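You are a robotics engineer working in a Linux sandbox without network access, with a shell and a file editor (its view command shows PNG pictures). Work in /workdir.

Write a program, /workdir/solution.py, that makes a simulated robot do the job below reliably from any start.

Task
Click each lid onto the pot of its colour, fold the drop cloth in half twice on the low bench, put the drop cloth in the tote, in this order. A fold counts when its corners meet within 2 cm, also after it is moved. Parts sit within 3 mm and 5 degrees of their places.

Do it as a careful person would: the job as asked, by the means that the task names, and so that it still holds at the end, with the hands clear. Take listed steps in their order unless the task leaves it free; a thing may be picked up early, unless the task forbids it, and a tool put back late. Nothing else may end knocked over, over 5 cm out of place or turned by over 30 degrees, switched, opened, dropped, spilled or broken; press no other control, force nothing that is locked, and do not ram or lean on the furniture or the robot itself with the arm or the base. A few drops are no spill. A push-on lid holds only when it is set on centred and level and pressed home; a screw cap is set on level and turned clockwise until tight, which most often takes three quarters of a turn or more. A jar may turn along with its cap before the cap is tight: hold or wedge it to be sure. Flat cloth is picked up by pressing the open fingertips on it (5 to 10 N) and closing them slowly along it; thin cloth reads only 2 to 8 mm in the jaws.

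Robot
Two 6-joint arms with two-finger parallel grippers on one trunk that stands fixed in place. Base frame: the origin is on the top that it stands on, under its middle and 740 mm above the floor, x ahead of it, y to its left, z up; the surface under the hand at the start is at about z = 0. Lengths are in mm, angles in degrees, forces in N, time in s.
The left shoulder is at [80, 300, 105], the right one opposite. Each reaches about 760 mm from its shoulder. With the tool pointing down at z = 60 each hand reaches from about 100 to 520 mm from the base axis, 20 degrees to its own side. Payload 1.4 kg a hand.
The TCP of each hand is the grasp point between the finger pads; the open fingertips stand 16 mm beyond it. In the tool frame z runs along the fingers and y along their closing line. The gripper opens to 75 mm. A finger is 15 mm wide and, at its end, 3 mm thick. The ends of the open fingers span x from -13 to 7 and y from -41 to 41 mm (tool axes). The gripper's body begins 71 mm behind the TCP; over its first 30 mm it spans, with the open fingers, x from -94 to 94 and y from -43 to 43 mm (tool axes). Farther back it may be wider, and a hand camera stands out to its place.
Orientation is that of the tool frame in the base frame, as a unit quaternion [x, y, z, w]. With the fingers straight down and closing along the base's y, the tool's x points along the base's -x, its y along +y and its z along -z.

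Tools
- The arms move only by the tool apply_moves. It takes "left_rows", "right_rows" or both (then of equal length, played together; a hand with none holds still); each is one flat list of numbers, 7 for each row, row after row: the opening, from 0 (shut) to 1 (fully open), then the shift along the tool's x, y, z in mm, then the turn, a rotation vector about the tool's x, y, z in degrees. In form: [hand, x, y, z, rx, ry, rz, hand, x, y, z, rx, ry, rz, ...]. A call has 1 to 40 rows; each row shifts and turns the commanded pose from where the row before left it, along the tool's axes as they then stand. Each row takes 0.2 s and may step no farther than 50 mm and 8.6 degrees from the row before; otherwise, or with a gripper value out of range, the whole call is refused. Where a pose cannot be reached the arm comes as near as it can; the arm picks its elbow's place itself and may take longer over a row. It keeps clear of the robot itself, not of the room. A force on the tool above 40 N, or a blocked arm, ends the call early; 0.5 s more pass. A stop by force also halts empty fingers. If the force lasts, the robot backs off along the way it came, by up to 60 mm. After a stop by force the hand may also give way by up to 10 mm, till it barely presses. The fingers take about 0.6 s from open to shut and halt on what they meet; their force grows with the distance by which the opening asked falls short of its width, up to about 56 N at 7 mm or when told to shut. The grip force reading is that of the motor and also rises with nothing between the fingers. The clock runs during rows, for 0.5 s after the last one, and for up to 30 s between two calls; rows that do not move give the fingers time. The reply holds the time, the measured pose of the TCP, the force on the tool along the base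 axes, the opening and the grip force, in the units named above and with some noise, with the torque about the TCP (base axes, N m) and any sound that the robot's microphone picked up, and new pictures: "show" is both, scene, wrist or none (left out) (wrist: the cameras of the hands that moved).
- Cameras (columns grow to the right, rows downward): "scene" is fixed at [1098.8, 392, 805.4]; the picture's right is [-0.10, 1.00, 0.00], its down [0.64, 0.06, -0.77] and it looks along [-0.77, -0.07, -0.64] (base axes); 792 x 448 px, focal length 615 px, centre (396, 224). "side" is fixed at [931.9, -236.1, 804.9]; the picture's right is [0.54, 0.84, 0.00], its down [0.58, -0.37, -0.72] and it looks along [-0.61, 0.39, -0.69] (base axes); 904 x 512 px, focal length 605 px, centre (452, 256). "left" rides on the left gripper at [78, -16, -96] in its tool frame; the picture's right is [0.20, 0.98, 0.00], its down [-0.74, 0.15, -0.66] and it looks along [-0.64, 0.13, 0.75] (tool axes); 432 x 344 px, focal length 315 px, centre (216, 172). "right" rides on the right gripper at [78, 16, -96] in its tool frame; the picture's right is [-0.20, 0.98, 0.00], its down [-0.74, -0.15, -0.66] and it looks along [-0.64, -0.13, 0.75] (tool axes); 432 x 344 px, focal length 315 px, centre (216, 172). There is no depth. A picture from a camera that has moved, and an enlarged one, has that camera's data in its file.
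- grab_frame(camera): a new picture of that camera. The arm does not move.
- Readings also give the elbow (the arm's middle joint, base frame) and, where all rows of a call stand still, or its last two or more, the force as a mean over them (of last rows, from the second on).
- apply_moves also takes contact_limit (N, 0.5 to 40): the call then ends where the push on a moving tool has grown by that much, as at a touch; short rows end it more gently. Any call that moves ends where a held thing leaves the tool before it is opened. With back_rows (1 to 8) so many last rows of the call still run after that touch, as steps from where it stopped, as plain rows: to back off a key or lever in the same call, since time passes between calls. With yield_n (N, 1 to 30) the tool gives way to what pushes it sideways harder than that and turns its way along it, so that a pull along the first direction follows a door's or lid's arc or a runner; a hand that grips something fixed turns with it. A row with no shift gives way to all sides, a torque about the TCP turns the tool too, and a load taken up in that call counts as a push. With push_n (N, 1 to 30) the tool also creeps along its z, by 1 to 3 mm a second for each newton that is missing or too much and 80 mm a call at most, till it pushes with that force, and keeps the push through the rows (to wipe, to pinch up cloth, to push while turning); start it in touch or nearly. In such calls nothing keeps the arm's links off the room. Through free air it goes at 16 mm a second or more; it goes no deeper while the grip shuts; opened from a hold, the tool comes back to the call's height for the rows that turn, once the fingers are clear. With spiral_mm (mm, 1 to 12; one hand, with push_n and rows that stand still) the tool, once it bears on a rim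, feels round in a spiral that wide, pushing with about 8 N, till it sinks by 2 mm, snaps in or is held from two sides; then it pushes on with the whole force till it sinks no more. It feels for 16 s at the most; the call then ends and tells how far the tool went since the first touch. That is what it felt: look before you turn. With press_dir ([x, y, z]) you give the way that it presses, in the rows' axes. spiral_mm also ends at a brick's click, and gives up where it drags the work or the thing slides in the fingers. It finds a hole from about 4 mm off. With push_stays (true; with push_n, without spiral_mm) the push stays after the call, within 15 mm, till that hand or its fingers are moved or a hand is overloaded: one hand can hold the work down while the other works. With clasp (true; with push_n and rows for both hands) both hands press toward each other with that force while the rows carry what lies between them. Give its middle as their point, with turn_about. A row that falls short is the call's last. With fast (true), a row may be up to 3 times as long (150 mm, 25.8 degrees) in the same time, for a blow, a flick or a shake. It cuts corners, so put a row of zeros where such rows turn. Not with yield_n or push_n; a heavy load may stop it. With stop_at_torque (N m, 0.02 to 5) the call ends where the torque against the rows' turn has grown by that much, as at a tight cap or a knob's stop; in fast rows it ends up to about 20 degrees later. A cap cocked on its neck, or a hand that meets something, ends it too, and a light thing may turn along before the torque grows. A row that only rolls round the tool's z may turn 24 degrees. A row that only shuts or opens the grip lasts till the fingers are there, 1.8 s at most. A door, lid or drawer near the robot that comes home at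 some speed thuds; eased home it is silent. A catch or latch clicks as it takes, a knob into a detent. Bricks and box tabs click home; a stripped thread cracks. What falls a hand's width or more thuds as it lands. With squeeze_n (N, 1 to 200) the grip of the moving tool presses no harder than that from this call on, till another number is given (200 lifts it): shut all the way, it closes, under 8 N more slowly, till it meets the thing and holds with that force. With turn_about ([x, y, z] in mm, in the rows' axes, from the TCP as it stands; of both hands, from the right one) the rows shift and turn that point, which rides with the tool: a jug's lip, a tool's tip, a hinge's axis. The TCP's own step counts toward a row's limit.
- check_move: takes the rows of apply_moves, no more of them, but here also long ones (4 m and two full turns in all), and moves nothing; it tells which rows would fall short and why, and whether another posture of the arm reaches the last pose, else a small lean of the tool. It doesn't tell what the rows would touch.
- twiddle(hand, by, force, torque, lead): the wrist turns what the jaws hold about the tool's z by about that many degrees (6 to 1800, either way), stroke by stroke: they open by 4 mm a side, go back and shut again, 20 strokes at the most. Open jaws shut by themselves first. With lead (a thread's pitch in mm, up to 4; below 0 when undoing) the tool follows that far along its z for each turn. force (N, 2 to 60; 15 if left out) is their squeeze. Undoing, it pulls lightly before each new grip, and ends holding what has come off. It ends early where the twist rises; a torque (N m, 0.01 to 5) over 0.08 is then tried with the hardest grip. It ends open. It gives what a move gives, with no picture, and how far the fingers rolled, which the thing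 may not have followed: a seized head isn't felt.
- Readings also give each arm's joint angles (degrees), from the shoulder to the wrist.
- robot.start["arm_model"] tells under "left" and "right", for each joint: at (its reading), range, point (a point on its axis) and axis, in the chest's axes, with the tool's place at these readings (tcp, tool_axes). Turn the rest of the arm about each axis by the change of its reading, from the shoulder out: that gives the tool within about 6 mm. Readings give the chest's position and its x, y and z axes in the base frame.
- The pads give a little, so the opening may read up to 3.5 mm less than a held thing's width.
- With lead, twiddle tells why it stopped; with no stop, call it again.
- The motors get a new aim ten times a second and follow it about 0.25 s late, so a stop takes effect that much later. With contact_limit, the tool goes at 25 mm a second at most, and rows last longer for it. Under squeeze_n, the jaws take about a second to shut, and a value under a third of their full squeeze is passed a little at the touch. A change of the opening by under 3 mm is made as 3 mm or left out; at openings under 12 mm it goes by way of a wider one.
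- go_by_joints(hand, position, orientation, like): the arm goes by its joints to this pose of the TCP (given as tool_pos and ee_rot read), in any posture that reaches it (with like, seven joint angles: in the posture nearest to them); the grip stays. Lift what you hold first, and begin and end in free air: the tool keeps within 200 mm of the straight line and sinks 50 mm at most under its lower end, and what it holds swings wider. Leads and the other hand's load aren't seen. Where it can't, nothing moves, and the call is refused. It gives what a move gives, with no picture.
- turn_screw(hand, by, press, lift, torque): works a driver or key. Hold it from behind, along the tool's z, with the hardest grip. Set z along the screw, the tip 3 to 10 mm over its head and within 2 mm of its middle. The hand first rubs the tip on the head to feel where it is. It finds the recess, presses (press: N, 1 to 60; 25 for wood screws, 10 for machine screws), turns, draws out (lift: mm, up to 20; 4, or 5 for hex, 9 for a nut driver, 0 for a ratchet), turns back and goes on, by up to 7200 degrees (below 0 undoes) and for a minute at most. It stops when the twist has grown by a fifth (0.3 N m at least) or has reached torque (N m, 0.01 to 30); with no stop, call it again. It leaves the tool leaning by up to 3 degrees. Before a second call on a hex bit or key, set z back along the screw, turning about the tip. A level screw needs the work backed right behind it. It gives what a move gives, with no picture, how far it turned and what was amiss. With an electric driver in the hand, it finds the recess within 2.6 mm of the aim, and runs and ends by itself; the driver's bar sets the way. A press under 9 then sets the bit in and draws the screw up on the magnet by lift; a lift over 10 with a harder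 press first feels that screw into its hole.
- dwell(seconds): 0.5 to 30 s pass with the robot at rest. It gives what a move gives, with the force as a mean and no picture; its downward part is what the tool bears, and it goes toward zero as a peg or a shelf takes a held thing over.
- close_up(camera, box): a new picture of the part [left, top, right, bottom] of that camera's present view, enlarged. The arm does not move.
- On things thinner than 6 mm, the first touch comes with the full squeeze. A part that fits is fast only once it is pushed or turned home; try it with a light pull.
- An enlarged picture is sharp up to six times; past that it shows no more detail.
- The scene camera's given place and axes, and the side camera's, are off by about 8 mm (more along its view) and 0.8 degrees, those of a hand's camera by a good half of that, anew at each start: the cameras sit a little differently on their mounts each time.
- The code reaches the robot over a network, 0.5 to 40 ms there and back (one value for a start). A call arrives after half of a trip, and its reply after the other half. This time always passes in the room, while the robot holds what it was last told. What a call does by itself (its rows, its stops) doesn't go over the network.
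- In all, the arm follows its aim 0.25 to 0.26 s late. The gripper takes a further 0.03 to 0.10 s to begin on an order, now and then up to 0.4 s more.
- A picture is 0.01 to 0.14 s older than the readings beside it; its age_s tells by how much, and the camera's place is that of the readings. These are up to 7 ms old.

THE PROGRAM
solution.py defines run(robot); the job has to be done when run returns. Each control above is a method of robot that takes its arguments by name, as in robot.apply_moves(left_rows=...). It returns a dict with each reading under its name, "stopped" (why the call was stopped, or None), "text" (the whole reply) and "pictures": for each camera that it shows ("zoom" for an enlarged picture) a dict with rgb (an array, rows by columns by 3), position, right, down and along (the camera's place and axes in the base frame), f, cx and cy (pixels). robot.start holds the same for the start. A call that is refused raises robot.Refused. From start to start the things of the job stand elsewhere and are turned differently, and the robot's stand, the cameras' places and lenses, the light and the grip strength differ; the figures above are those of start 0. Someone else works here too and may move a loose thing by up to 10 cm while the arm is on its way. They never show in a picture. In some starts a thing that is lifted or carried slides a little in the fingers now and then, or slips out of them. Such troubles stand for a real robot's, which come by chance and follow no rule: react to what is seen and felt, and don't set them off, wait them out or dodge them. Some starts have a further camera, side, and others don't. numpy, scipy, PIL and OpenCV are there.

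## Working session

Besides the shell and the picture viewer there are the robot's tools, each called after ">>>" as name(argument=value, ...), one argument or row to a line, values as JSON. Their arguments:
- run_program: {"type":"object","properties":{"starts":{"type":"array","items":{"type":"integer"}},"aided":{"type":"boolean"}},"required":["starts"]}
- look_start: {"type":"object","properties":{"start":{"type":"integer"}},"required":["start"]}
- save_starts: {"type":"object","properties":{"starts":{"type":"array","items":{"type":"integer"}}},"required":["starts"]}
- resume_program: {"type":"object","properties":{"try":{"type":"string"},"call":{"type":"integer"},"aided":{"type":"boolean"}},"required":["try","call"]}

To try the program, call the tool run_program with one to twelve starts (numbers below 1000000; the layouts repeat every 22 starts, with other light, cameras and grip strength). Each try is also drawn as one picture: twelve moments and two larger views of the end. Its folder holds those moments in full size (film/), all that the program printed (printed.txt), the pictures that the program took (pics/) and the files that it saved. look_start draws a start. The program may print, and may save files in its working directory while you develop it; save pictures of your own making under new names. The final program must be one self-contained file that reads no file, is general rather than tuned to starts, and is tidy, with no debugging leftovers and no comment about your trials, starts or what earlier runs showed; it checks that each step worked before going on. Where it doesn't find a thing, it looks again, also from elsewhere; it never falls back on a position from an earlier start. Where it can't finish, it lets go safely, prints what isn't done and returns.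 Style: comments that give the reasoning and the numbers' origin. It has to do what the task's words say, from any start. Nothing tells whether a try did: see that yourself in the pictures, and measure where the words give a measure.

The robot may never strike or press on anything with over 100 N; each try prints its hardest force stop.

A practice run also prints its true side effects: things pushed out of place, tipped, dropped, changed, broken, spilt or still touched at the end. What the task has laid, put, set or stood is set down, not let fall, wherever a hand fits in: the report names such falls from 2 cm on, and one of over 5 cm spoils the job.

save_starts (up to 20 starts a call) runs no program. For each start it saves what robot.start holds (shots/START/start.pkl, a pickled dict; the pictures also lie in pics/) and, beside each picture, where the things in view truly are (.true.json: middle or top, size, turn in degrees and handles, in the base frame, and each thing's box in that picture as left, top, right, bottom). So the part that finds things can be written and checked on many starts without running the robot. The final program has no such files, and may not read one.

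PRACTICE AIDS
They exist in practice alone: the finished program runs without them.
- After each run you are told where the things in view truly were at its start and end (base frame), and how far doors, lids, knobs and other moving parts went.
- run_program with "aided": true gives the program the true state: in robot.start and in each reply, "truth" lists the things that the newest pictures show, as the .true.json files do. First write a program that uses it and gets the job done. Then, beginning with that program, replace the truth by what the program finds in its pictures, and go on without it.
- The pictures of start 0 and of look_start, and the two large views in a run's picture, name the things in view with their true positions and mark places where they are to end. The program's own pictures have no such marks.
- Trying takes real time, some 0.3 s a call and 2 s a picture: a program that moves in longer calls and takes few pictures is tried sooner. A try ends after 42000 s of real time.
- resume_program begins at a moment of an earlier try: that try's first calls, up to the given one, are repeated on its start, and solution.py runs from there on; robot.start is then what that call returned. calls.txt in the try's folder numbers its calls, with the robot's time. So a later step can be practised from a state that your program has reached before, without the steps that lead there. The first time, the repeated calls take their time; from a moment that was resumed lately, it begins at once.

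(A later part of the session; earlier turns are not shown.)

>>> run_program(
  starts=[0,1,15,17,19,26,33,5],
  aided=true,
)

```text
start 0: the program ran to its end; ended at 297 s after 197 calls; force stops 0; side effects: none; picture: runs/041_start0/film.png
truly, at the start (base frame, mm): pot lid middle [405.0, -89.0, 19.0], turned 90.0 degrees; pot lid middle [483.0, -112.0, 19.0], turned 87.0 degrees; pot lid middle [245.0, -89.0, 19.0], turned 90.0 degrees; pot lid middle [325.0, -89.0, 19.0], turned 90.0 degrees; drop cloth middle [383.0, 276.0, 29.0], its own corners [[292.0, 377.0, 1.0], [366.0, 292.0, 1.0], [316.0, 182.0, 6.0], [492.0, 251.0, 2.0]], 16% lying open; low bench top [200.0, 330.0, 0.0], turned 90.0 degrees; tote top [348.0, 734.0, 4.0], turned 92.0 degrees; paint pot board middle [365.0, -35.0, 9.0], turned 90.0 degrees; paint pot strip middle [365.0, 1.0, 33.0], turned 90.0 degrees
truly, at the end (base frame, mm): pot lid middle [405.0, -89.0, 19.0], turned 90.0 degrees; pot lid middle [483.0, -112.0, 19.0], turned 87.0 degrees; pot lid middle [245.0, -89.0, 19.0], turned 90.0 degrees; pot lid middle [325.0, -89.0, 19.0], turned 90.0 degrees; drop cloth middle [480.0, 222.0, 15.0], its own corners [[395.0, 54.0, 1.0], [431.0, 66.0, 3.0], [463.0, 356.0, 12.0], [445.0, 348.0, 1.0]], 31% lying open; low bench top [200.0, 330.0, 0.0], turned 90.0 degrees; tote top [348.0, 734.0, 4.0], turned 92.0 degrees; paint pot strip middle [365.0, 1.0, 33.0], turned 90.0 degrees; paint pot board middle [365.0, -35.0, 9.0], turned 90.0 degrees
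saved state after own call 39

start 1: the program ran to its end; ended at 113 s after 63 calls; force stops 0; side effects: none; picture: runs/041_start1/film.png
truly, at the start (base frame, mm): pot lid middle [505.0, -539.0, 19.0], turned 90.0 degrees; pot lid middle [585.0, -539.0, 19.0], turned 90.0 degrees; pot lid middle [345.0, -539.0, 19.0], turned 90.0 degrees; pot lid middle [425.0, -539.0, 19.0], turned 90.0 degrees; drop cloth middle [443.0, -222.0, 27.0], its own corners [[358.0, -126.0, 1.0], [416.0, -224.0, 1.0], [367.0, -324.0, 6.0], [522.0, -225.0, 1.0]], 15% lying open; low bench top [300.0, -120.0, 0.0], turned 90.0 degrees; tote top [486.0, 257.0, 4.0], turned 76.0 degrees; tote middle [486.0, 257.0, 30.0], turned 76.0 degrees; paint pot board middle [465.0, -485.0, 9.0], turned 90.0 degrees; paint pot strip middle [465.0, -449.0, 33.0], turned 90.0 degrees
truly, at the end (base frame, mm): pot lid middle [505.0, -539.0, 19.0], turned 90.0 degrees; pot lid middle [585.0, -539.0, 19.0], turned 90.0 degrees; pot lid middle [345.0, -539.0, 19.0], turned 90.0 degrees; pot lid middle [425.0, -539.0, 19.0], turned 90.0 degrees; drop cloth middle [443.0, -222.0, 27.0], its own corners [[358.0, -126.0, 1.0], [416.0, -224.0, 1.0], [367.0, -324.0, 6.0], [522.0, -225.0, 1.0]], 15% lying open; low bench top [300.0, -120.0, 0.0], turned 90.0 degrees; tote top [486.0, 257.0, 4.0], turned 76.0 degrees; paint pot strip middle [465.0, -449.0, 33.0], turned 90.0 degrees; paint pot board middle [465.0, -485.0, 9.0], turned 90.0 degrees; wax tin middle [-290.0, -360.0, 175.0], turned -90.0 degrees; small spray bottle middle [-240.0, -700.0, 272.0], turned -90.0 degrees
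saved state after own call 47

start 15: the program ran to its end; ended at 310 s after 193 calls; force stops 0; side effects: drop cloth is still touched; picture: runs/041_start15/film.png
truly, at the start (base frame, mm): pot lid middle [405.0, -89.0, 19.0], turned 90.0 degrees; pot lid middle [485.0, -89.0, 19.0], turned 90.0 degrees; pot lid middle [227.0, -71.0, 19.0], turned 104.0 degrees; pot lid middle [307.0, -112.0, 19.0], turned -93.0 degrees; drop cloth middle [413.0, 250.0, 28.0], its own corners [[326.0, 339.0, 1.0], [392.0, 256.0, 1.0], [340.0, 167.0, 1.0], [493.0, 242.0, 14.0]], 15% lying open; low bench top [200.0, 330.0, 0.0], turned 90.0 degrees; tote top [416.0, 680.0, 4.0], turned 79.0 degrees; paint pot board middle [365.0, -35.0, 9.0], turned 90.0 degrees; paint pot strip middle [365.0, 1.0, 33.0], turned 90.0 degrees; tote middle [416.0, 680.0, 30.0], turned 79.0 degrees
truly, at the end (base frame, mm): pot lid middle [405.0, -89.0, 19.0], turned 90.0 degrees; pot lid middle [485.0, -89.0, 19.0], turned 90.0 degrees; pot lid middle [227.0, -71.0, 19.0], turned 104.0 degrees; pot lid middle [307.0, -112.0, 19.0], turned -93.0 degrees; drop cloth middle [465.0, 248.0, 22.0], its own corners [[530.0, 277.0, 19.0], [588.0, 301.0, 15.0], [442.0, 250.0, 1.0], [331.0, 155.0, 104.0]], 28% lying open; low bench top [200.0, 330.0, 0.0], turned 90.0 degrees; tote top [416.0, 680.0, 4.0], turned 79.0 degrees; paint pot strip middle [365.0, 1.0, 33.0], turned 90.0 degrees; paint pot board middle [365.0, -35.0, 9.0], turned 90.0 degrees; tote middle [416.0, 680.0, 30.0], turned 79.0 degrees
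saved state after own call 50

start 17: the program ran to its end; ended at 634 s after 376 calls; force stops 0; side effects: drop cloth is still touched; picture: runs/041_start17/film.png
truly, at the start (base frame, mm): pot lid middle [428.0, -139.0, 19.0], turned -176.0 degrees; pot lid middle [510.0, -170.0, 14.0], turned -101.0 degrees; pot lid middle [245.0, -139.0, 19.0], turned 90.0 degrees; pot lid middle [325.0, -139.0, 19.0], turned 90.0 degrees; drop cloth middle [365.0, 275.0, 27.0], its own corners [[297.0, 402.0, 3.0], [343.0, 276.0, 1.0], [294.0, 160.0, 2.0], [469.0, 260.0, 1.0]], 16% lying open; low bench top [200.0, 280.0, 0.0], turned 90.0 degrees; tote top [380.0, 607.0, 4.0], turned 80.0 degrees; paint pot board middle [365.0, -85.0, 9.0], turned 90.0 degrees; paint pot strip middle [365.0, -49.0, 33.0], turned 90.0 degrees; tote middle [380.0, 607.0, 30.0], turned 80.0 degrees
truly, at the end (base frame, mm): pot lid middle [428.0, -139.0, 19.0], turned -176.0 degrees; pot lid middle [510.0, -170.0, 14.0], turned -101.0 degrees; pot lid middle [245.0, -139.0, 19.0], turned 90.0 degrees; pot lid middle [325.0, -139.0, 19.0], turned 90.0 degrees; drop cloth middle [519.0, 190.0, 31.0], its own corners [[356.0, 357.0, 4.0], [555.0, 339.0, 128.0], [481.0, 10.0, 1.0], [448.0, 78.0, 14.0]], 36% lying open; low bench top [200.0, 280.0, 0.0], turned 90.0 degrees; tote top [380.0, 607.0, 4.0], turned 80.0 degrees; paint pot strip middle [365.0, -49.0, 33.0], turned 90.0 degrees; paint pot board middle [365.0, -85.0, 9.0], turned 90.0 degrees; tote middle [380.0, 607.0, 30.0], turned 80.0 degrees
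saved state after own call 50
saved short after own call 173
saved short after own call 276

start 19: the program ran to its end; ended at 408 s after 244 calls; force stops 0; side effects: drop cloth is still touched; picture: runs/041_start19/film.png
truly, at the start (base frame, mm): pot lid middle [409.0, -248.0, 19.0], turned 120.0 degrees; pot lid middle [485.0, -239.0, 19.0], turned 90.0 degrees; pot lid middle [245.0, -239.0, 19.0], turned 90.0 degrees; pot lid middle [320.0, -264.0, 19.0], turned -15.0 degrees; drop cloth middle [352.0, 167.0, 27.0], its own corners [[292.0, 277.0, 1.0], [335.0, 172.0, 1.0], [292.0, 75.0, 1.0], [402.0, 119.0, 53.0]], 15% lying open; low bench top [200.0, 180.0, 0.0], turned 90.0 degrees; tote top [400.0, 551.0, 4.0], turned 109.0 degrees; paint pot board middle [365.0, -185.0, 9.0], turned 90.0 degrees; paint pot strip middle [365.0, -149.0, 33.0], turned 90.0 degrees; tote middle [400.0, 551.0, 30.0], turned 109.0 degrees
truly, at the end (base frame, mm): pot lid middle [409.0, -248.0, 19.0], turned 120.0 degrees; pot lid middle [485.0, -239.0, 19.0], turned 90.0 degrees; pot lid middle [245.0, -239.0, 19.0], turned 90.0 degrees; pot lid middle [320.0, -264.0, 19.0], turned -15.0 degrees; drop cloth middle [472.0, 123.0, 9.0], its own corners [[240.0, 48.0, 12.0], [401.0, 343.0, 1.0], [478.0, 214.0, 2.0], [428.0, -18.0, 10.0]], 47% lying open; low bench top [200.0, 180.0, 0.0], turned 90.0 degrees; tote top [400.0, 551.0, 4.0], turned 109.0 degrees; tote middle [400.0, 551.0, 30.0], turned 109.0 degrees; paint pot strip middle [365.0, -149.0, 33.0], turned 90.0 degrees; paint pot board middle [365.0, -185.0, 9.0], turned 90.0 degrees
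saved state after own call 48
saved short after own call 212
saved edge after own call 244

start 26: the program ran to its end; ended at 446 s after 266 calls; force stops 0; side effects: none; picture: runs/041_start26/film.png
truly, at the start (base frame, mm): pot lid middle [443.0, -173.0, 19.0], turned 68.0 degrees; pot lid middle [553.0, -191.0, 19.0], turned 103.0 degrees; pot lid middle [295.0, -189.0, 19.0], turned 90.0 degrees; pot lid middle [365.0, -215.0, 19.0], turned -74.0 degrees; drop cloth middle [460.0, 177.0, 26.0], its own corners [[374.0, 268.0, 1.0], [449.0, 180.0, 1.0], [391.0, 42.0, 1.0], [525.0, 179.0, 1.0]], 17% lying open; low bench top [250.0, 230.0, 0.0], turned 90.0 degrees; tote top [398.0, 597.0, 4.0], turned 105.0 degrees; paint pot board middle [415.0, -135.0, 9.0], turned 90.0 degrees; paint pot strip middle [415.0, -99.0, 33.0], turned 90.0 degrees; tote middle [398.0, 597.0, 30.0], turned 105.0 degrees
truly, at the end (base frame, mm): pot lid middle [443.0, -173.0, 19.0], turned 68.0 degrees; pot lid middle [553.0, -191.0, 19.0], turned 103.0 degrees; pot lid middle [295.0, -189.0, 19.0], turned 90.0 degrees; pot lid middle [365.0, -215.0, 19.0], turned -74.0 degrees; drop cloth middle [467.0, 129.0, 21.0], its own corners [[336.0, 193.0, 1.0], [395.0, 152.0, 3.0], [511.0, -49.0, 1.0], [430.0, -12.0, 1.0]], 24% lying open; low bench top [250.0, 230.0, 0.0], turned 90.0 degrees; tote top [398.0, 597.0, 4.0], turned 105.0 degrees; paint pot board middle [415.0, -135.0, 9.0], turned 90.0 degrees; paint pot strip middle [415.0, -99.0, 33.0], turned 90.0 degrees; tote middle [398.0, 597.0, 30.0], turned 105.0 degrees; shade ring middle [380.0, 275.0, -350.0], turned 90.0 degrees; finial middle [380.0, 362.0, -341.0], turned 90.0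 degrees
saved state after own call 49

start 33: the program ran to its end; ended at 374 s after 235 calls; force stops 0; side effects: none; picture: runs/041_start33/film.png
truly, at the start (base frame, mm): pot lid middle [455.0, -189.0, 19.0], turned 90.0 degrees; pot lid middle [559.0, -176.0, 19.0], turned 25.0 degrees; pot lid middle [285.0, -186.0, 19.0], turned 28.0 degrees; pot lid middle [375.0, -189.0, 19.0], turned 90.0 degrees; drop cloth middle [388.0, 212.0, 31.0], its own corners [[333.0, 333.0, 1.0], [369.0, 225.0, 1.0], [303.0, 134.0, 1.0], [454.0, 202.0, 34.0]], 14% lying open; low bench top [250.0, 230.0, 0.0], turned 90.0 degrees; tote top [390.0, 640.0, 4.0], turned 82.0 degrees; paint pot board middle [415.0, -135.0, 9.0], turned 90.0 degrees; paint pot strip middle [415.0, -99.0, 33.0], turned 90.0 degrees; tote middle [390.0, 640.0, 30.0], turned 82.0 degrees
truly, at the end (base frame, mm): pot lid middle [455.0, -189.0, 19.0], turned 90.0 degrees; pot lid middle [559.0, -176.0, 19.0], turned 25.0 degrees; pot lid middle [285.0, -186.0, 19.0], turned 28.0 degrees; pot lid middle [375.0, -189.0, 19.0], turned 90.0 degrees; drop cloth middle [392.0, 90.0, 10.0], its own corners [[426.0, 286.0, 1.0], [544.0, 227.0, 41.0], [405.0, -30.0, 57.0], [190.0, -5.0, 4.0]], 50% lying open; low bench top [250.0, 230.0, 0.0], turned 90.0 degrees; tote top [390.0, 640.0, 4.0], turned 82.0 degrees; paint pot board middle [415.0, -135.0, 9.0], turned 90.0 degrees; paint pot strip middle [415.0, -99.0, 33.0], turned 90.0 degrees
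saved state after own call 49

start 5: the program ran to its end; ended at 507 s after 305 calls; force stops 0; side effects: drop cloth is still touched; picture: runs/041_start5/film.png
truly, at the start (base frame, mm): pot lid middle [505.0, -539.0, 19.0], turned 90.0 degrees; pot lid middle [586.0, -557.0, 19.0], turned 135.0 degrees; pot lid middle [345.0, -539.0, 19.0], turned 90.0 degrees; pot lid middle [421.0, -521.0, 19.0], turned -107.0 degrees; drop cloth middle [438.0, -233.0, 30.0], its own corners [[352.0, -122.0, 1.0], [426.0, -219.0, 1.0], [387.0, -317.0, 6.0], [508.0, -224.0, 25.0]], 15% lying open; low bench top [300.0, -120.0, 0.0], turned 90.0 degrees; tote top [507.0, 243.0, 4.0], turned 88.0 degrees; tote middle [507.0, 243.0, 30.0], turned 88.0 degrees; paint pot board middle [465.0, -485.0, 9.0], turned 90.0 degrees; paint pot strip middle [465.0, -449.0, 33.0], turned 90.0 degrees
truly, at the end (base frame, mm): pot lid middle [505.0, -539.0, 19.0], turned 90.0 degrees; pot lid middle [586.0, -557.0, 19.0], turned 135.0 degrees; pot lid middle [345.0, -539.0, 19.0], turned 90.0 degrees; pot lid middle [421.0, -521.0, 19.0], turned -107.0 degrees; drop cloth middle [516.0, -57.0, 22.0], its own corners [[582.0, -236.0, 148.0], [395.0, -258.0, 4.0], [340.0, 75.0, 3.0], [493.0, 36.0, 2.0]], 46% lying open; low bench top [300.0, -120.0, 0.0], turned 90.0 degrees; tote top [507.0, 243.0, 4.0], turned 88.0 degrees; paint pot strip middle [465.0, -449.0, 33.0], turned 90.0 degrees; paint pot board middle [465.0, -485.0, 9.0], turned 90.0 degrees; tote middle [507.0, 243.0, 30.0], turned 88.0 degrees
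saved state after own call 50
```

```bash
cd /workdir; cat sub.py; sed -i 's/(note|keep)/(note|keep|see)/; s/def keep(\*a): pass\\n/def keep(*a): pass\\ndef see(*a): pass\\n/' build.py; python3 - <<'EOF'
p='/workdir/exp/util.py';s=open(p).read()
if 'not m.robot.truth' not in s: open(p,'w').write(s.replace("def see(m,text):\n","def see(m,text):\n    if not m.robot.truth: return note('##',text,'t=%.0f'%m.reply['clock'])\n"))
EOF
grep -n "see" build.py | cut -c1-150; sh dev/nt.sh 041 '##|TROUBLE|!' 400 | sed -E 's/\[\[.*\]\] sides//; s/open [0-9.]+//' | cut -c1-170
```

```text
def sub(path,old,new,count=1):
    path='/workdir/src/'+path if '/' not in path else path
    s=open(path).read(); assert old in s,(path,old); open(path,'w').write(s.replace(old,new,count))
def between(path,start,end,new):
    path='/workdir/src/'+path if '/' not in path else path
    s=open(path).read(); a=s.index(start); b=s.index(end,a) if end else len(s); open(path,'w').write(s[:a]+new+s[b:])
3:open('/workdir/dev/lib.py','w').write(src+'\ndef note(*a): print(*a)\ndef keep(*a): pass\ndef see(*a): pass\n')
8:    open('/workdir/solution.py','w').write(re.sub(r'(?m)^ *(note|keep|see)\(.*\n','',src))
== 041_start0
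77: ## end t=122  [110.  121.6 225.3 233.8]  [('left', 2, 30, 3.3, 55.7)]
94: ## tail 455 t=151  [ 55.4 314.1 246.6 210.1]  [('left', 2, 31, 3.3, 56.2), ('right', 0, 42, 2.7, 49.7)]
103: ## diag 413 t=166  [ 60.6 357.2 194.2 396.2]  [('left', 2, 33, 3.0, 56.1), ('right', 0, 82, 2.7, 49.3)]
121: TROUBLE no corner of the cloth lies flat
123: ## trouble t=187  [ 37.2 315.2 139.  294.1]  [('left', 2, 32, 3.0, 55.3)]
158: TROUBLE the fingers missed the cloth
160: ## trouble t=242  [ 38.9 291.9  22.6 298.4]  []
195: TROUBLE the fingers missed the cloth
197: ## trouble t=297  [ 38.  291.9  22.6 298.2]  []
== 041_start1
51: TROUBLE the cloth lies out of reach
53: ## trouble t=107  [113.9 111.5 184.  191.6]  []
56: TROUBLE the cloth lies out of reach
58: ## trouble t=109  [113.9 111.5 184.  191.6]  []
61: TROUBLE the cloth lies out of reach
63: ## trouble t=112  [113.9 111.5 184.  191.6]  []
== 041_start15
83: ## end t=143  [109.8 116.7 148.4 206.8]  [('left', 2, 11, 3.3, 12.2)]
93: TROUBLE the cloth is not where it was
95: ## trouble t=163  [ 71.2 337.9 204.4 154.8]  [('left', 2, 24, 3.1, 11.7)]
135: ## end t=229  [ 67.5 271.4  97.  159.2]  [('left', 1, 49, 5.1, 31.5)]
154: ## tail 372 t=260  [ 48.4 231.1  79.  288.2]  [('left', 1, 56, 4.2, 53.0), ('right', 3, 23, 2.2, 53.1)]
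166: ## diag 398 t=280  [ 58.  323.1 291.5 329.5]  [('left', 1, 48, 4.2, 52.5), ('right', 3, 21, 2.0, 53.1)]
187: TROUBLE no corner of the cloth lies flat
189: ## trouble t=307  [ 62.9 154.3 279.2 323.5]  [('right', 3, 19, 2.0, 52.7)]
190:    ! 309.60 None ['right hand out of reach, approached as far as the arm can: row 7 (row 7: the arm would meet the other arm; short by 7.0 mm and 1.0 degrees)']
191: TROUBLE the cloth was not carried through: out of reach
193: ## trouble t=310  [ 62.9 155.3 178.8 248.4]  [('right', 3, 20, 2.0, 53.5)]
== 041_start17
89: ## end t=170  [136.7 147.6 162.7 250.2]  [('left', 2, 16, 3.0, 60.1)]
105: ## tail 487 t=202  [ 70.  329.5 214.2 269.5]  [('left', 2, 14, 3.0, 59.9), ('right', 0, 23, 2.6, 59.8)]
115: ## diag 467 t=218  [268.5 374.5 202.2 419.7]  [('left', 2, 13, 2.6, 60.2), ('right', 0, 11, 2.6, 59.3)]
145: ## long 399 t=264  [303.8 362.2 198.6 383.6]  [('left', 2, 13, 2.6, 60.8), ('right', 1, 17, 1.9, 59.9)]
173: ## short 305 t=314  [278.2 457.  340.8 423.6]  [('left', 0, 15, 1.9, 46.4), ('right', 1, 20, 1.9, 60.4)]
189: TROUBLE the cloth's lower edge does not lie flat
191: ## trouble t=341  [325.6 146.9 340.8 281.1]  []
219: ## end t=387  [325.1 151.4 333.9 273.6]  [('left', 3, 18, 2.2, 60.2)]
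236: ## tail 582 t=418  [277.9 322.1 289.6 335.1]  [('left', 3, 17, 1.9, 60.1), ('right', 1, 19, 1.9, 59.3)]
248: ## diag 584 t=437  [277.2 446.9 282.5 430.8]  [('left', 3, 19, 1.9, 60.4), ('right', 1, 6, 1.9, 59.8)]
272:    ! 478.80 None ["left hand out of reach, approached as far as the arm can: row 7 (row 7: the arm can't take that pose from this posture; short by 6.0 mm and 0.0 de
276: ## short 268 t=480  [249.1 455.9 218.8 401.9]  [('left', 0, 29, 2.2, 60.3), ('right', 1, 21, 1.9, 60.2)]
289: TROUBLE the cloth's lower edge does not lie flat
291: ## trouble t=504  [237.7 143.3 198.8 116.8]  []
328: ## end t=561  [227.7 150.8 200.2 120.8]  [('left', 1, 15, 3.3, 59.7)]
346: ## tail 454 t=595  [222.4 358.5  77.3 172.4]  [('left', 1, 13, 3.3, 60.0), ('right', 2, 23, 3.0, 60.1)]
356: ## diag 436 t=612  [243.4 408.9  83.5 365.7]  [('left', 1, 16, 3.3, 60.1), ('right', 3, 67, 3.0, 60.2)]
374: TROUBLE no corner of the cloth lies flat
376: ## trouble t=634  [235.2 360.3  76.7 293.9]  [('left', 1, 9, 3.3, 59.5)]
== 041_start19
81: ## end t=147  [ 79.7 102.2 117.2 157.8]  [('left', 0, 33, 10.0, 40.9)]
98: ## tail 423 t=176  [196.2 253.4 183.3 229.7]  [('left', 0, 18, 10.0, 40.6), ('right', 2, 22, 3.7, 58.6)]
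109: ## diag 425 t=194  [299.3 382.5 249.  275.1]  [('left', 0, 19, 10.0, 40.7), ('right', 2, 14, 3.3, 58.8)]
127: TROUBLE no corner of the cloth lies flat
129: ## trouble t=217  [249.3 238.8  89.1 266.4]  [('left', 0, 23, 10.0, 40.5)]
154: ## end t=257  [117.3 233.3  87.7 193.3]  [('left', 1, 20, 2.2, 46.8)]
171: ## tail 533 t=288  [286.  369.7 115.4 189.9]  [('left', 1, 16, 2.2, 46.3), ('right', 3, 23, 2.2, 58.9)]
184: ## diag 583 t=309  [277.5 433.7 274.6 467. ]  [('left', 1, 16, 2.2, 46.9), ('right', 3, 30, 2.2, 58.9)]
212: ## short 271 t=355  [ 86.  394.  232.5 452.2]  [('left', 2, 17, 2.6, 55.4), ('right', 3, 28, 2.2, 59.1)]
244: ## edge t=407  [336.3 150.2 237.5 199.3]  [('left', 1, 15, 2.2, 59.0), ('right', 0, 19, 2.2, 59.6)]
== 041_start26
72: ## end t=134  [115.6 143.7 179.6 175.3]  [('left', 2, 20, 1.6, 58.8)]
90: ## tail 582 t=166  [245.5 373.  317.3 315.8]  [('left', 2, 21, 1.2, 58.8), ('right', 0, 18, 2.0, 58.7)]
102: ## diag 586 t=184  [271.8 430.2 295.3 448. ]  [('left', 2, 20, 1.2, 59.2), ('right', 0, 18, 2.0, 58.6)]
127:    ! 225.80 stopped in row 4 (left hand): the held thing left the tool; the commanded pose is now the measured one ['stopped in row 4 (left hand): the held thing lef
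128: TROUBLE the cloth was not carried through: stopped in row 4 (left hand): the held thing left the tool; the commanded pose is now the measured one
130: ## trouble t=226  [302.  252.2 127.6 474. ]  [('left', 0, 252, 0.0, 45.3), ('right', 0, 23, 2.0, 58.8)]
173: ## end t=303  [ 28.2 155.8 151.6  79. ]  [('left', 0, 83, 0.8, 46.2)]
199: ## tail 314 t=353  [ 92.2 165.3  77.2  77.9]  [('left', 1, 134, 0.8, 45.7), ('right', 2, 32, 4.7, 58.9)]
209: ## diag 313 t=370  [ 70.9 312.5 215.5 237.9]  [('left', 1, 220, 0.4, 45.3), ('right', 2, 29, 4.7, 59.1)]
227: TROUBLE no corner of the cloth lies flat
229: ## trouble t=395  [ 70.1 230.7  89.1 222.1]  [('left', 1, 139, 0.4, 43.5)]
264: TROUBLE the cloth is not where it was
266: ## trouble t=445  [ 71.9 232.1  89.1 225.5]  []
== 041_start33
85: ## end t=146  [115.4  56.6 142.7 181. ]  [('left', 2, 11, 2.3, 58.9)]
103: ## tail 372 t=178  [ 96.7 294.9 208.  142.1]  [('left', 2, 14, 2.3, 59.2), ('right', 0, 22, 2.3, 59.1)]
120: ## diag 488 t=205  [310.3 338.2 196.5 347.9]  [('left', 2, 11, 2.3, 59.5), ('right', 0, 22, 2.3, 59.4)]
138: TROUBLE no corner of the cloth lies flat
140: ## trouble t=227  [176.2 304.4 159.2 256. ]  [('left', 2, 14, 2.3, 59.2)]
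171: ## end t=276  [170.  308.7 162.1 254.4]  [('left', 1, 16, 2.3, 52.8)]
189: ## tail 473 t=307  [282.7 355.8 139.5 203. ]  [('left', 1, 14, 2.0, 50.9), ('right', 2, 38, 2.3, 58.8)]
197: ## diag 402 t=321  [294.1 383.4 252.4 314.9]  [('left', 1, 14, 2.0, 51.0), ('right', 2, 42, 2.3, 58.6)]
215: TROUBLE no corner of the cloth lies flat
217: ## trouble t=343  [174.7 260.5 222.8 374.1]  [('left', 1, 16, 2.0, 51.0)]
233: TROUBLE no clear way for the left arm
235: ## trouble t=374  [137.9 292.6 222.8 374.7]  []
== 041_start5
86: ## end t=162  [102.9 100.2 154.9 190.5]  [('right', 0, 31, 6.3, 8.9)]
103: ## tail 405 t=193  [189.5 249.8 316.2 237.7]  [('left', 2, 25, 2.2, 52.7), ('right', 0, 40, 2.5, 52.9)]
116: ## diag 442 t=214  [112.7 427.1 307.9 281.2]  [('left', 2, 17, 2.2, 53.0), ('right', 0, 39, 2.5, 53.3)]
134: TROUBLE no corner of the cloth lies flat
136: ## trouble t=237  [151.5 259.   82.1 231.4]  [('right', 0, 44, 2.5, 52.7)]
161: ## end t=280  [182.7 254.8  82.1 246.2]  [('right', 1, 19, 2.7, 12.4)]
178: ## tail 489 t=310  [307.2 366.1 162.9 207.7]  [('left', 3, 18, 2.1, 52.8), ('right', 1, 17, 2.7, 12.2)]
193: ## diag 566 t=334  [284.7 370.9 315.1 431.7]  [('left', 3, 9, 0.8, 53.8), ('right', 1, 14, 2.9, 12.3)]
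211: TROUBLE no corner of the cloth lies flat
213: ## trouble t=357  [176.6 225.  311.8 464.9]  [('left', 3, 17, 0.8, 53.0)]
244: ## end t=407  [154.4 224.  325.4 463.6]  [('right', 0, 20, 2.2, 52.2)]
272: ## tail 521 t=462  [268.4 183.2 118.3 437.3]  [('left', 2, 56, 7.0, 15.5), ('right', 0, 21, 2.2, 52.8)]
278:    ! 473.90 None ['right hand out of reach, approached as far as the arm can: row 9 (row 9: joint 4 at its end (1 is at the shoulder); short by 5.0 mm and 0.0 degree
282: ## diag 458 t=475  [307.7 428.3 162.9 395.8]  [('left', 3, 48, 6.9, 13.8), ('right', 0, 24, 2.2, 52.8)]
303: TROUBLE no corner of the cloth lies flat
305: ## trouble t=506  [237.  337.5 157.9 321.3]  [('right', 0, 20, 2.2, 52.9)]
```

```bash
cd /workdir; ls -la --time-style=full-iso runs/041_*/notes.txt runs/041_*/film.png | cut -c25-; cd dev; python3 ks.py 041 '/(17|19|26):.*(diag|long|short|flaps145|laid|edge).* F' 7
```

```text
 1598199 1970-01-01 00:00:00.000000000 +0000 runs/041_start0/film.png
    6671 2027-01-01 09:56:14.634841063 +0000 runs/041_start0/notes.txt
 1662140 1970-01-01 00:00:00.000000000 +0000 runs/041_start1/film.png
     513 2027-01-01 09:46:59.266817639 +0000 runs/041_start1/notes.txt
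 1749651 1970-01-01 00:00:00.000000000 +0000 runs/041_start15/film.png
    6808 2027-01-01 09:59:01.078848083 +0000 runs/041_start15/notes.txt
 1648138 1970-01-01 00:00:00.000000000 +0000 runs/041_start17/film.png
   16429 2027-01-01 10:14:09.846886414 +0000 runs/041_start17/notes.txt
 1517304 1970-01-01 00:00:00.000000000 +0000 runs/041_start19/film.png
    9594 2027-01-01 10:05:27.222864370 +0000 runs/041_start19/notes.txt
 1601141 1970-01-01 00:00:00.000000000 +0000 runs/041_start26/film.png
   11037 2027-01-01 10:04:19.630861519 +0000 runs/041_start26/notes.txt
 1618410 1970-01-01 00:00:00.000000000 +0000 runs/041_start33/film.png
    8665 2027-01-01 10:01:47.646855109 +0000 runs/041_start33/notes.txt
 1666269 1970-01-01 00:00:00.000000000 +0000 runs/041_start5/film.png
   12307 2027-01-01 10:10:36.258877405 +0000 runs/041_start5/notes.txt
23
```

View /workdir/view/a.png

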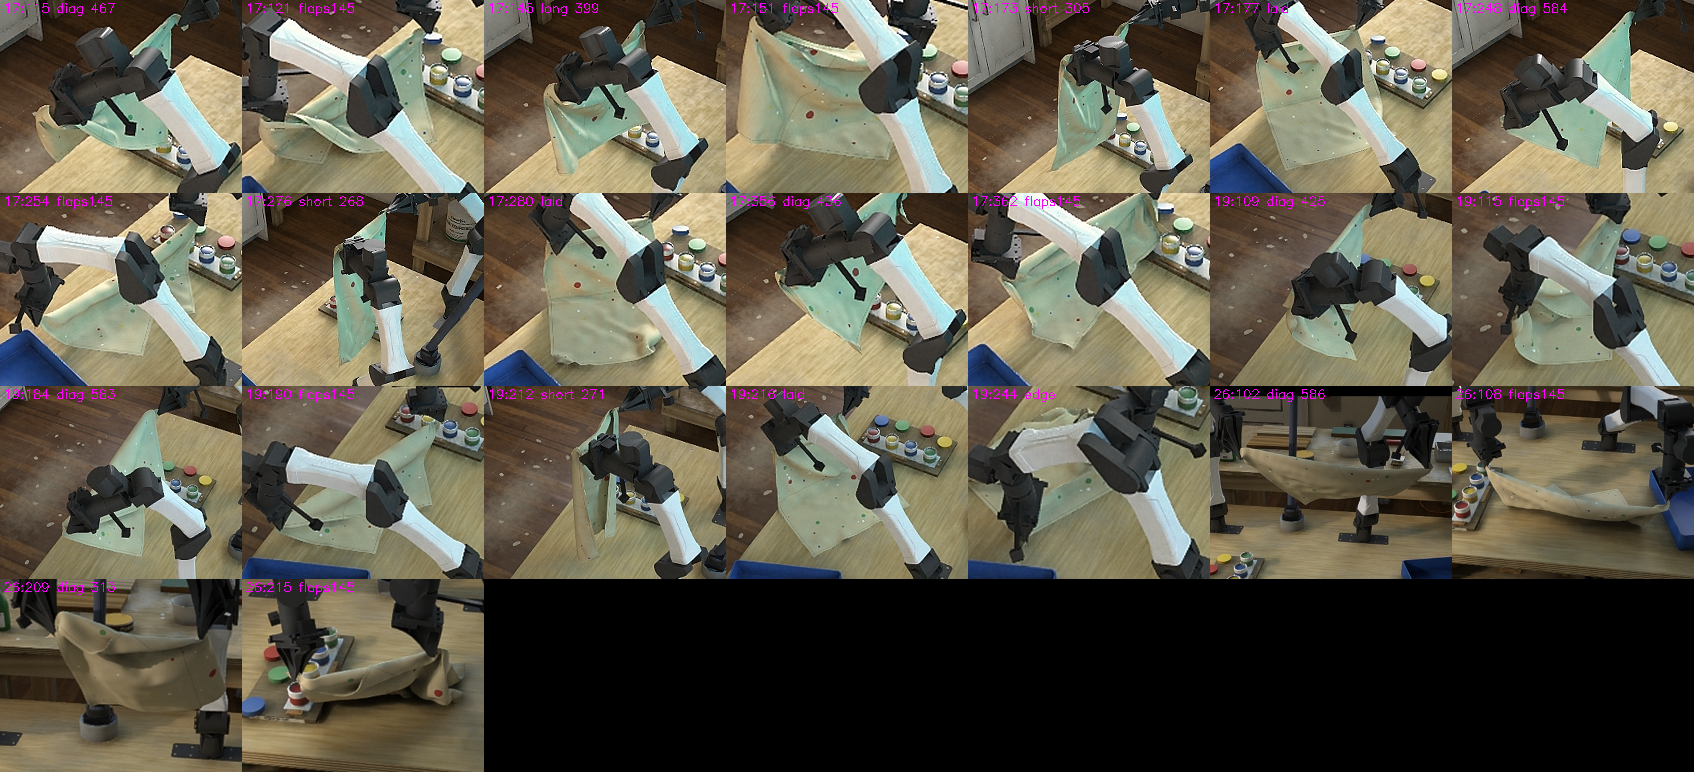

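```bash
cd /workdir/dev; sh nt.sh 041_start17 'corners|close|pinch|frame' 330 | sed -n 1,32p; python3 at.py 041_start17 ': (corners|close|pinch)' 7
```

```text
== 041_start17
61: corners left [306.  132.9   1. ] [Corner([290.9 162.2] in 3 angle 81 straight 0.89 hems [2.5 2.6]), Corner([320.5 138.8] in 96 angle 89 straight 0.64 hems [-2.4  2. ]), Corner([289.6 259.2] in 18 angle 89 straight 0.39 hems [ 2.9 -4. ]), Corner([301.2 251. ] in 76 angle 85 straight 0.43 hems [-0.7 -5.2])]
64: close [Corner([288.4 158.1] in 6 angle 74 straight 0.71 hems [4.5 6.1]), Corner([300.5 142. ] in 33 angle 79 straight 0.25 hems [ 0.3 -0.5])]
67: close [Corner([316.5 139.4] in 85 angle 115 straight 0.68 hems [ 1.6 -0.2])]
70: corners left [288.5 360.4   1. ] [Corner([292.5 405.6] in -16 angle 82 straight 0.86 hems [0.7 3.2]), Corner([331.  424.2] in -102 angle 102 straight 0.36 hems [ 3.3 -1.2]), Corner([325.8 372.1] in -121 angle 92 straight 0.43 hems [-1.2 -0.1]), Corner([393.3 381.4] in -96 angle 106 straight 0.86 hems [-16.4  -2.3])]
73: close [Corner([301.7 415.5] in -42 angle 54 straight 0.50 hems [ 3.6 -1. ])]
76: corners left [438.5 280.4   1. ] [Corner([487.8 231.4] in 161 angle 97 straight 0.93 hems [-1.5 -0. ]), Corner([421.2 355. ] in -85 angle 78 straight 0.46 hems [-7.3 -5.4]), Corner([417.5 314. ] in -146 angle 97 straight 0.39 hems [-0.1 -0.2]), Corner([407.  196.6] in 137 angle 139 straight 0.29 hems [-0.5 -0.3])]
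79: close [Corner([488.2 226. ] in 161 angle 97 straight 0.71 hems [-4.9 -0.1])]
82: pinch left Corner([287.5 132.4] in 69 angle 90 straight 0.00 hems [0. 0.]) yaw 54.16 lean 10.00
89: frame [290.  134.8   0. ] 60.00 cost 3.88
97: pinch right Corner([282.5 130.8] in 82 angle 90 straight 0.00 hems [0. 0.]) yaw 73.28 lean 15.00
115: frame [330.  134.8   0. ] -10.00 cost 9.50
127: corners right [339.8 133.1   0. ] [Corner([297. 105.] in 13 angle 98 straight 0.68 hems [3.  6.2])]
130: close [Corner([295.5 102.6] in 14 angle 97 straight 0.93 hems [6.3 8.7])]
130: pinch right Corner([295.5 102.6] in 14 angle 97 straight 0.93 hems [6.3 8.7]) yaw 13.04 lean 15.00
145: frame [290.  174.8   0. ] -30.00 cost 3.96
157: corners left [298.7 169.8   0. ] [Corner([283.4 192.6] in -23 angle 94 straight 1.00 hems [2.9 3.6])]
160: close [Corner([282.6 191. ] in -23 angle 93 straight 1.00 hems [7.4 7.8])]
160: pinch left Corner([282.6 191. ] in -23 angle 93 straight 1.00 hems [7.4 7.8]) yaw -23.49 lean 20.00
173: frame [170.  154.8   0. ] -30.00 cost 9.25
183: corners right [170.  154.8   0. ] [Corner([215.2 133.9] in 50 angle 77 straight 0.79 hems [4.3 3.4])]
186: close [Corner([212.9 133.8] in 45 angle 69 straight 0.82 hems [8.  3.8])]
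189: corners right [229.8 158.4   0. ] [Corner([213.  133.3] in 51 angle 81 straight 0.86 hems [3.4 3.9])]
203: corners left [381.9  14.4   1. ] []
206: corners left [284.4  81.9   1. ] []
209: corners left [371.9 429.4   1. ] [Corner([371.5 433.8] in -76 angle 91 straight 1.00 hems [3.3 3.1])]
212: close [Corner([371.9 436.2] in -75 angle 90 straight 1.00 hems [6.4 8.1])]
212: pinch left Corner([371.9 436.2] in -75 angle 90 straight 1.00 hems [6.4 8.1]) yaw -75.80 lean 10.00
219: frame [290.  134.8   0. ] 60.00 cost 4.28
229: pinch right Corner([295.6  47.1] in 57 angle 78 straight 0.93 hems [ 3.2 11.6]) yaw 53.68 lean 10.00
248: frame [250.  154.8   0. ] -10.00 cost 2.40
260: corners left [259.8 153.1   0. ] [Corner([225.5 129.1] in -2 angle 97 straight 1.00 hems [3.3 3.9])]
40
```

View /workdir/view/a.png

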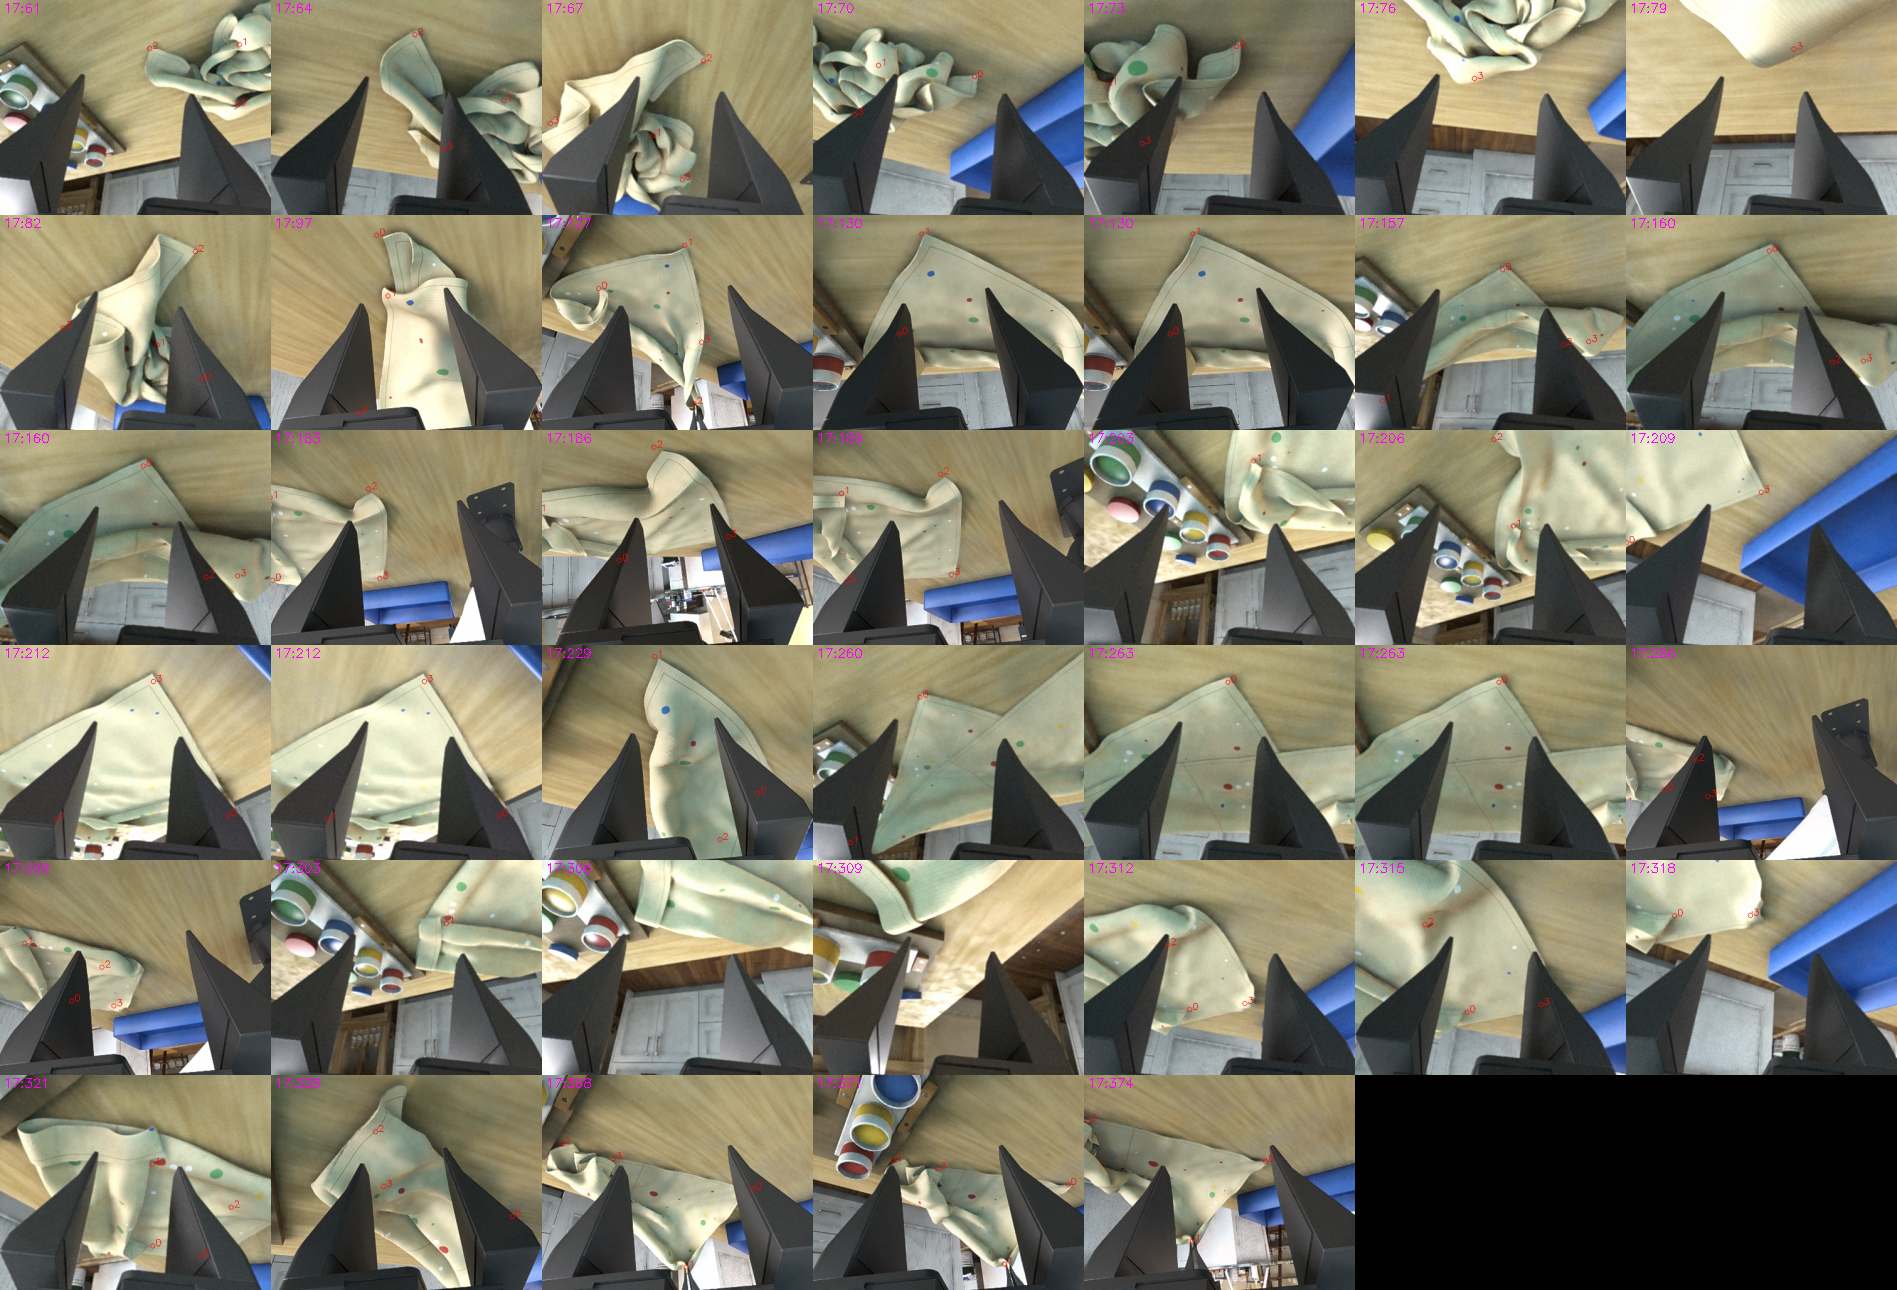

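```bash
cd /workdir/dev; cat pk.py kept.py; ls ../runs/041_start17/pics | grep scene | tr '\n' ' '; ls ../runs/041_start19/pics | grep scene | tr '\n' ' '; sh nt.sh 041_start1[79] '## (short|edge)|shake' 330
```

```text
"""pk.py cols width file... : sheet of run pictures 'RUN/START/NNN'"""
import sys,glob
from cam import *
cols=int(sys.argv[1]);W=int(sys.argv[2]);ims=[]
for a in sys.argv[3:]:
    r,s,ns=a.split('/')
    for n in ns.split(','):
        f=glob.glob('/workdir/runs/%s_start%s/pics/%03d_*.png'%(r,s,int(n)))[0]
        im=cv2.imread(f)[:,:,::-1];k=W/im.shape[1];im=cv2.resize(im,None,fx=k,fy=k,interpolation=cv2.INTER_AREA if k<1 else cv2.INTER_CUBIC)
        cv2.putText(im,s+':'+f.split('/')[-1][:-4],(4,14),0,.45,(255,0,255),1);ims.append(im)
sheet(ims,cols,'/workdir/view/a.png')
import sys,glob,pickle,numpy as np,cv2
sys.path.insert(0,'/workdir/dev')
import lib
from cam import sheet
np.set_printoptions(precision=1,suppress=True,linewidth=170)
def shots(pat):
    out=[]
    for f in sorted(glob.glob('/workdir/runs/'+pat+'*/kept.pkl')):
        h=open(f,'rb')
        while True:
            try: d=pickle.load(h)
            except EOFError: break
            s=lib.Shot.__new__(lib.Shot);s.__dict__.update(d);s.size=np.array(s.rgb.shape[1::-1])
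            s.hidden=np.unpackbits(d['hidden'])[:s.size.prod()].reshape(s.rgb.shape[:2]);s.name=f.split('/')[-2].replace('_start','/')+':%d'%s.call
            out.append(s)
    return out
def label(im,t): cv2.putText(im,t,(3,12),0,.42,(255,0,255),1);return im
000_scene.json 000_scene.png 004_scene.json 004_scene.png 110_scene.json 110_scene.png 128_scene.json 128_scene.png 139_scene.json 139_scene.png 142_scene.json 142_scene.png 145_scene.json 145_scene.png 171_scene.json 171_scene.png 174_scene.json 174_scene.png 177_scene.json 177_scene.png 201_scene.json 201_scene.png 205_scene.json 205_scene.png 220_scene.json 220_scene.png 250_scene.json 250_scene.png 268_scene.json 268_scene.png 280_scene.json 280_scene.png 283_scene.json 283_scene.png 286_scene.json 286_scene.png 309_scene.json 309_scene.png 313_scene.json 313_scene.png 324_scene.json 324_scene.png 363_scene.json 363_scene.png 382_scene.json 382_scene.png 392_scene.json 392_scene.png 395_scene.json 395_scene.png 398_scene.json 398_scene.png 412_scene.json 412_scene.png 000_scene.json 000_scene.png 004_scene.json 004_scene.png 100_scene.json 100_scene.png 120_scene.json 120_scene.png 132_scene.json 132_scene.png 135_scene.json 135_scene.png 138_scene.json 138_scene.png 153_scene.json 153_scene.png 181_scene.json 181_scene.png 200_scene.json 200_scene.png 214_scene.json 214_scene.png 217_scene.json 217_scene.png 220_scene.json 220_scene.png 244_scene.json 244_scene.png 248_scene.json 248_scene.png 278_scene.json 278_scene.png == 041_start17
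112: shake left [np.float64(0.6000000000000001), np.float64(1.0)]
112: shake right [np.float64(0.2), np.float64(1.0)]
142: shake left [np.float64(0.8), np.float64(1.0)]
142: shake right [np.float64(0.0), np.float64(1.0)]
170: shake left [np.float64(0.4), np.float64(1.0)]
170: shake right [np.float64(0.2), np.float64(1.0)]
173: ## short 305 t=314 [[348, 270, 527], [339, -7, 551], [427, -28, 103], [458, 311, 120]] sides [278.2 457.  340.8 423.6] open 0.17 [('left', 0, 15, 1.9, 46.4), ('right', 1, 20, 1.9, 60.4)]
245: shake left [np.float64(0.4), np.float64(1.0)]
245: shake right [np.float64(0.2), np.float64(1.0)]
271: shake left [np.float64(0.4), np.float64(1.0)]
271: shake right [np.float64(0.2), np.float64(1.0)]
276: ## short 268 t=480 [[221, 227, 517], [223, -20, 549], [273, 80, 107], [195, 284, 120]] sides [249.1 455.9 218.8 401.9] open 0.13 [('left', 0, 29, 2.2, 60.3), ('right', 1, 21, 1.9, 60.2)]
353: shake left [np.float64(0.6000000000000001), np.float64(1.0)]
353: shake right [np.float64(0.0), np.float64(1.0)]
== 041_start19
106: shake left [np.float64(0.8), np.float64(1.0)]
106: shake right [np.float64(0.2), np.float64(1.0)]
181: shake left [np.float64(0.2), np.float64(1.0)]
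181: shake right [np.float64(0.2), np.float64(1.0)]
209: shake left [np.float64(0.2), np.float64(1.0)]
209: shake right [np.float64(0.2), np.float64(1.0)]
212: ## short 271 t=355 [[355, 127, 116], [328, 208, 126], [347, 229, 519], [331, -1, 549]] sides [ 86.  394.  232.5 452.2] open 0.09 [('left', 2, 17, 2.6, 55.4), ('right', 3, 28, 2.2, 59.1)]
244: ## edge t=407 [[240, 48, 12], [401, 343, 1], [478, 214, 2], [428, -18, 10]] sides [336.3 150.2 237.5 199.3] open 0.47 [('left', 1, 15, 2.2, 59.0), ('right', 0, 19, 2.2, 59.6)]
```

```bash
cd /workdir/dev; cat > sc.py <<'EOF'
"""sc.py cols width RUN/START/n1,n2 ...: scene pictures, cropped to the robot's working area"""
import sys,glob,json
from cam import *
cols=int(sys.argv[1]);W=int(sys.argv[2]);ims=[]
for a in sys.argv[3:]:
    r,s,ns=a.split('/')
    for n in ns.split(','):
        f=glob.glob('/workdir/runs/%s_start%s/pics/%03d_*.png'%(r,s,int(n)))[0]
        im=cv2.imread(f)[:,:,::-1];k=W/im.shape[1];im=cv2.resize(im,None,fx=k,fy=k,interpolation=cv2.INTER_AREA if k<1 else cv2.INTER_CUBIC)
        cv2.putText(im,s+':'+f.split('/')[-1][:-4],(4,14),0,.45,(255,0,255),1);ims.append(im)
sheet(ims,cols,'/workdir/view/a.png')
EOF
python3 pk.py 3 640 041/17/171,174,177,201,205,286,309,313 041/19/220,244,248,278; rm sc.py
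```

```text
(no output)
```

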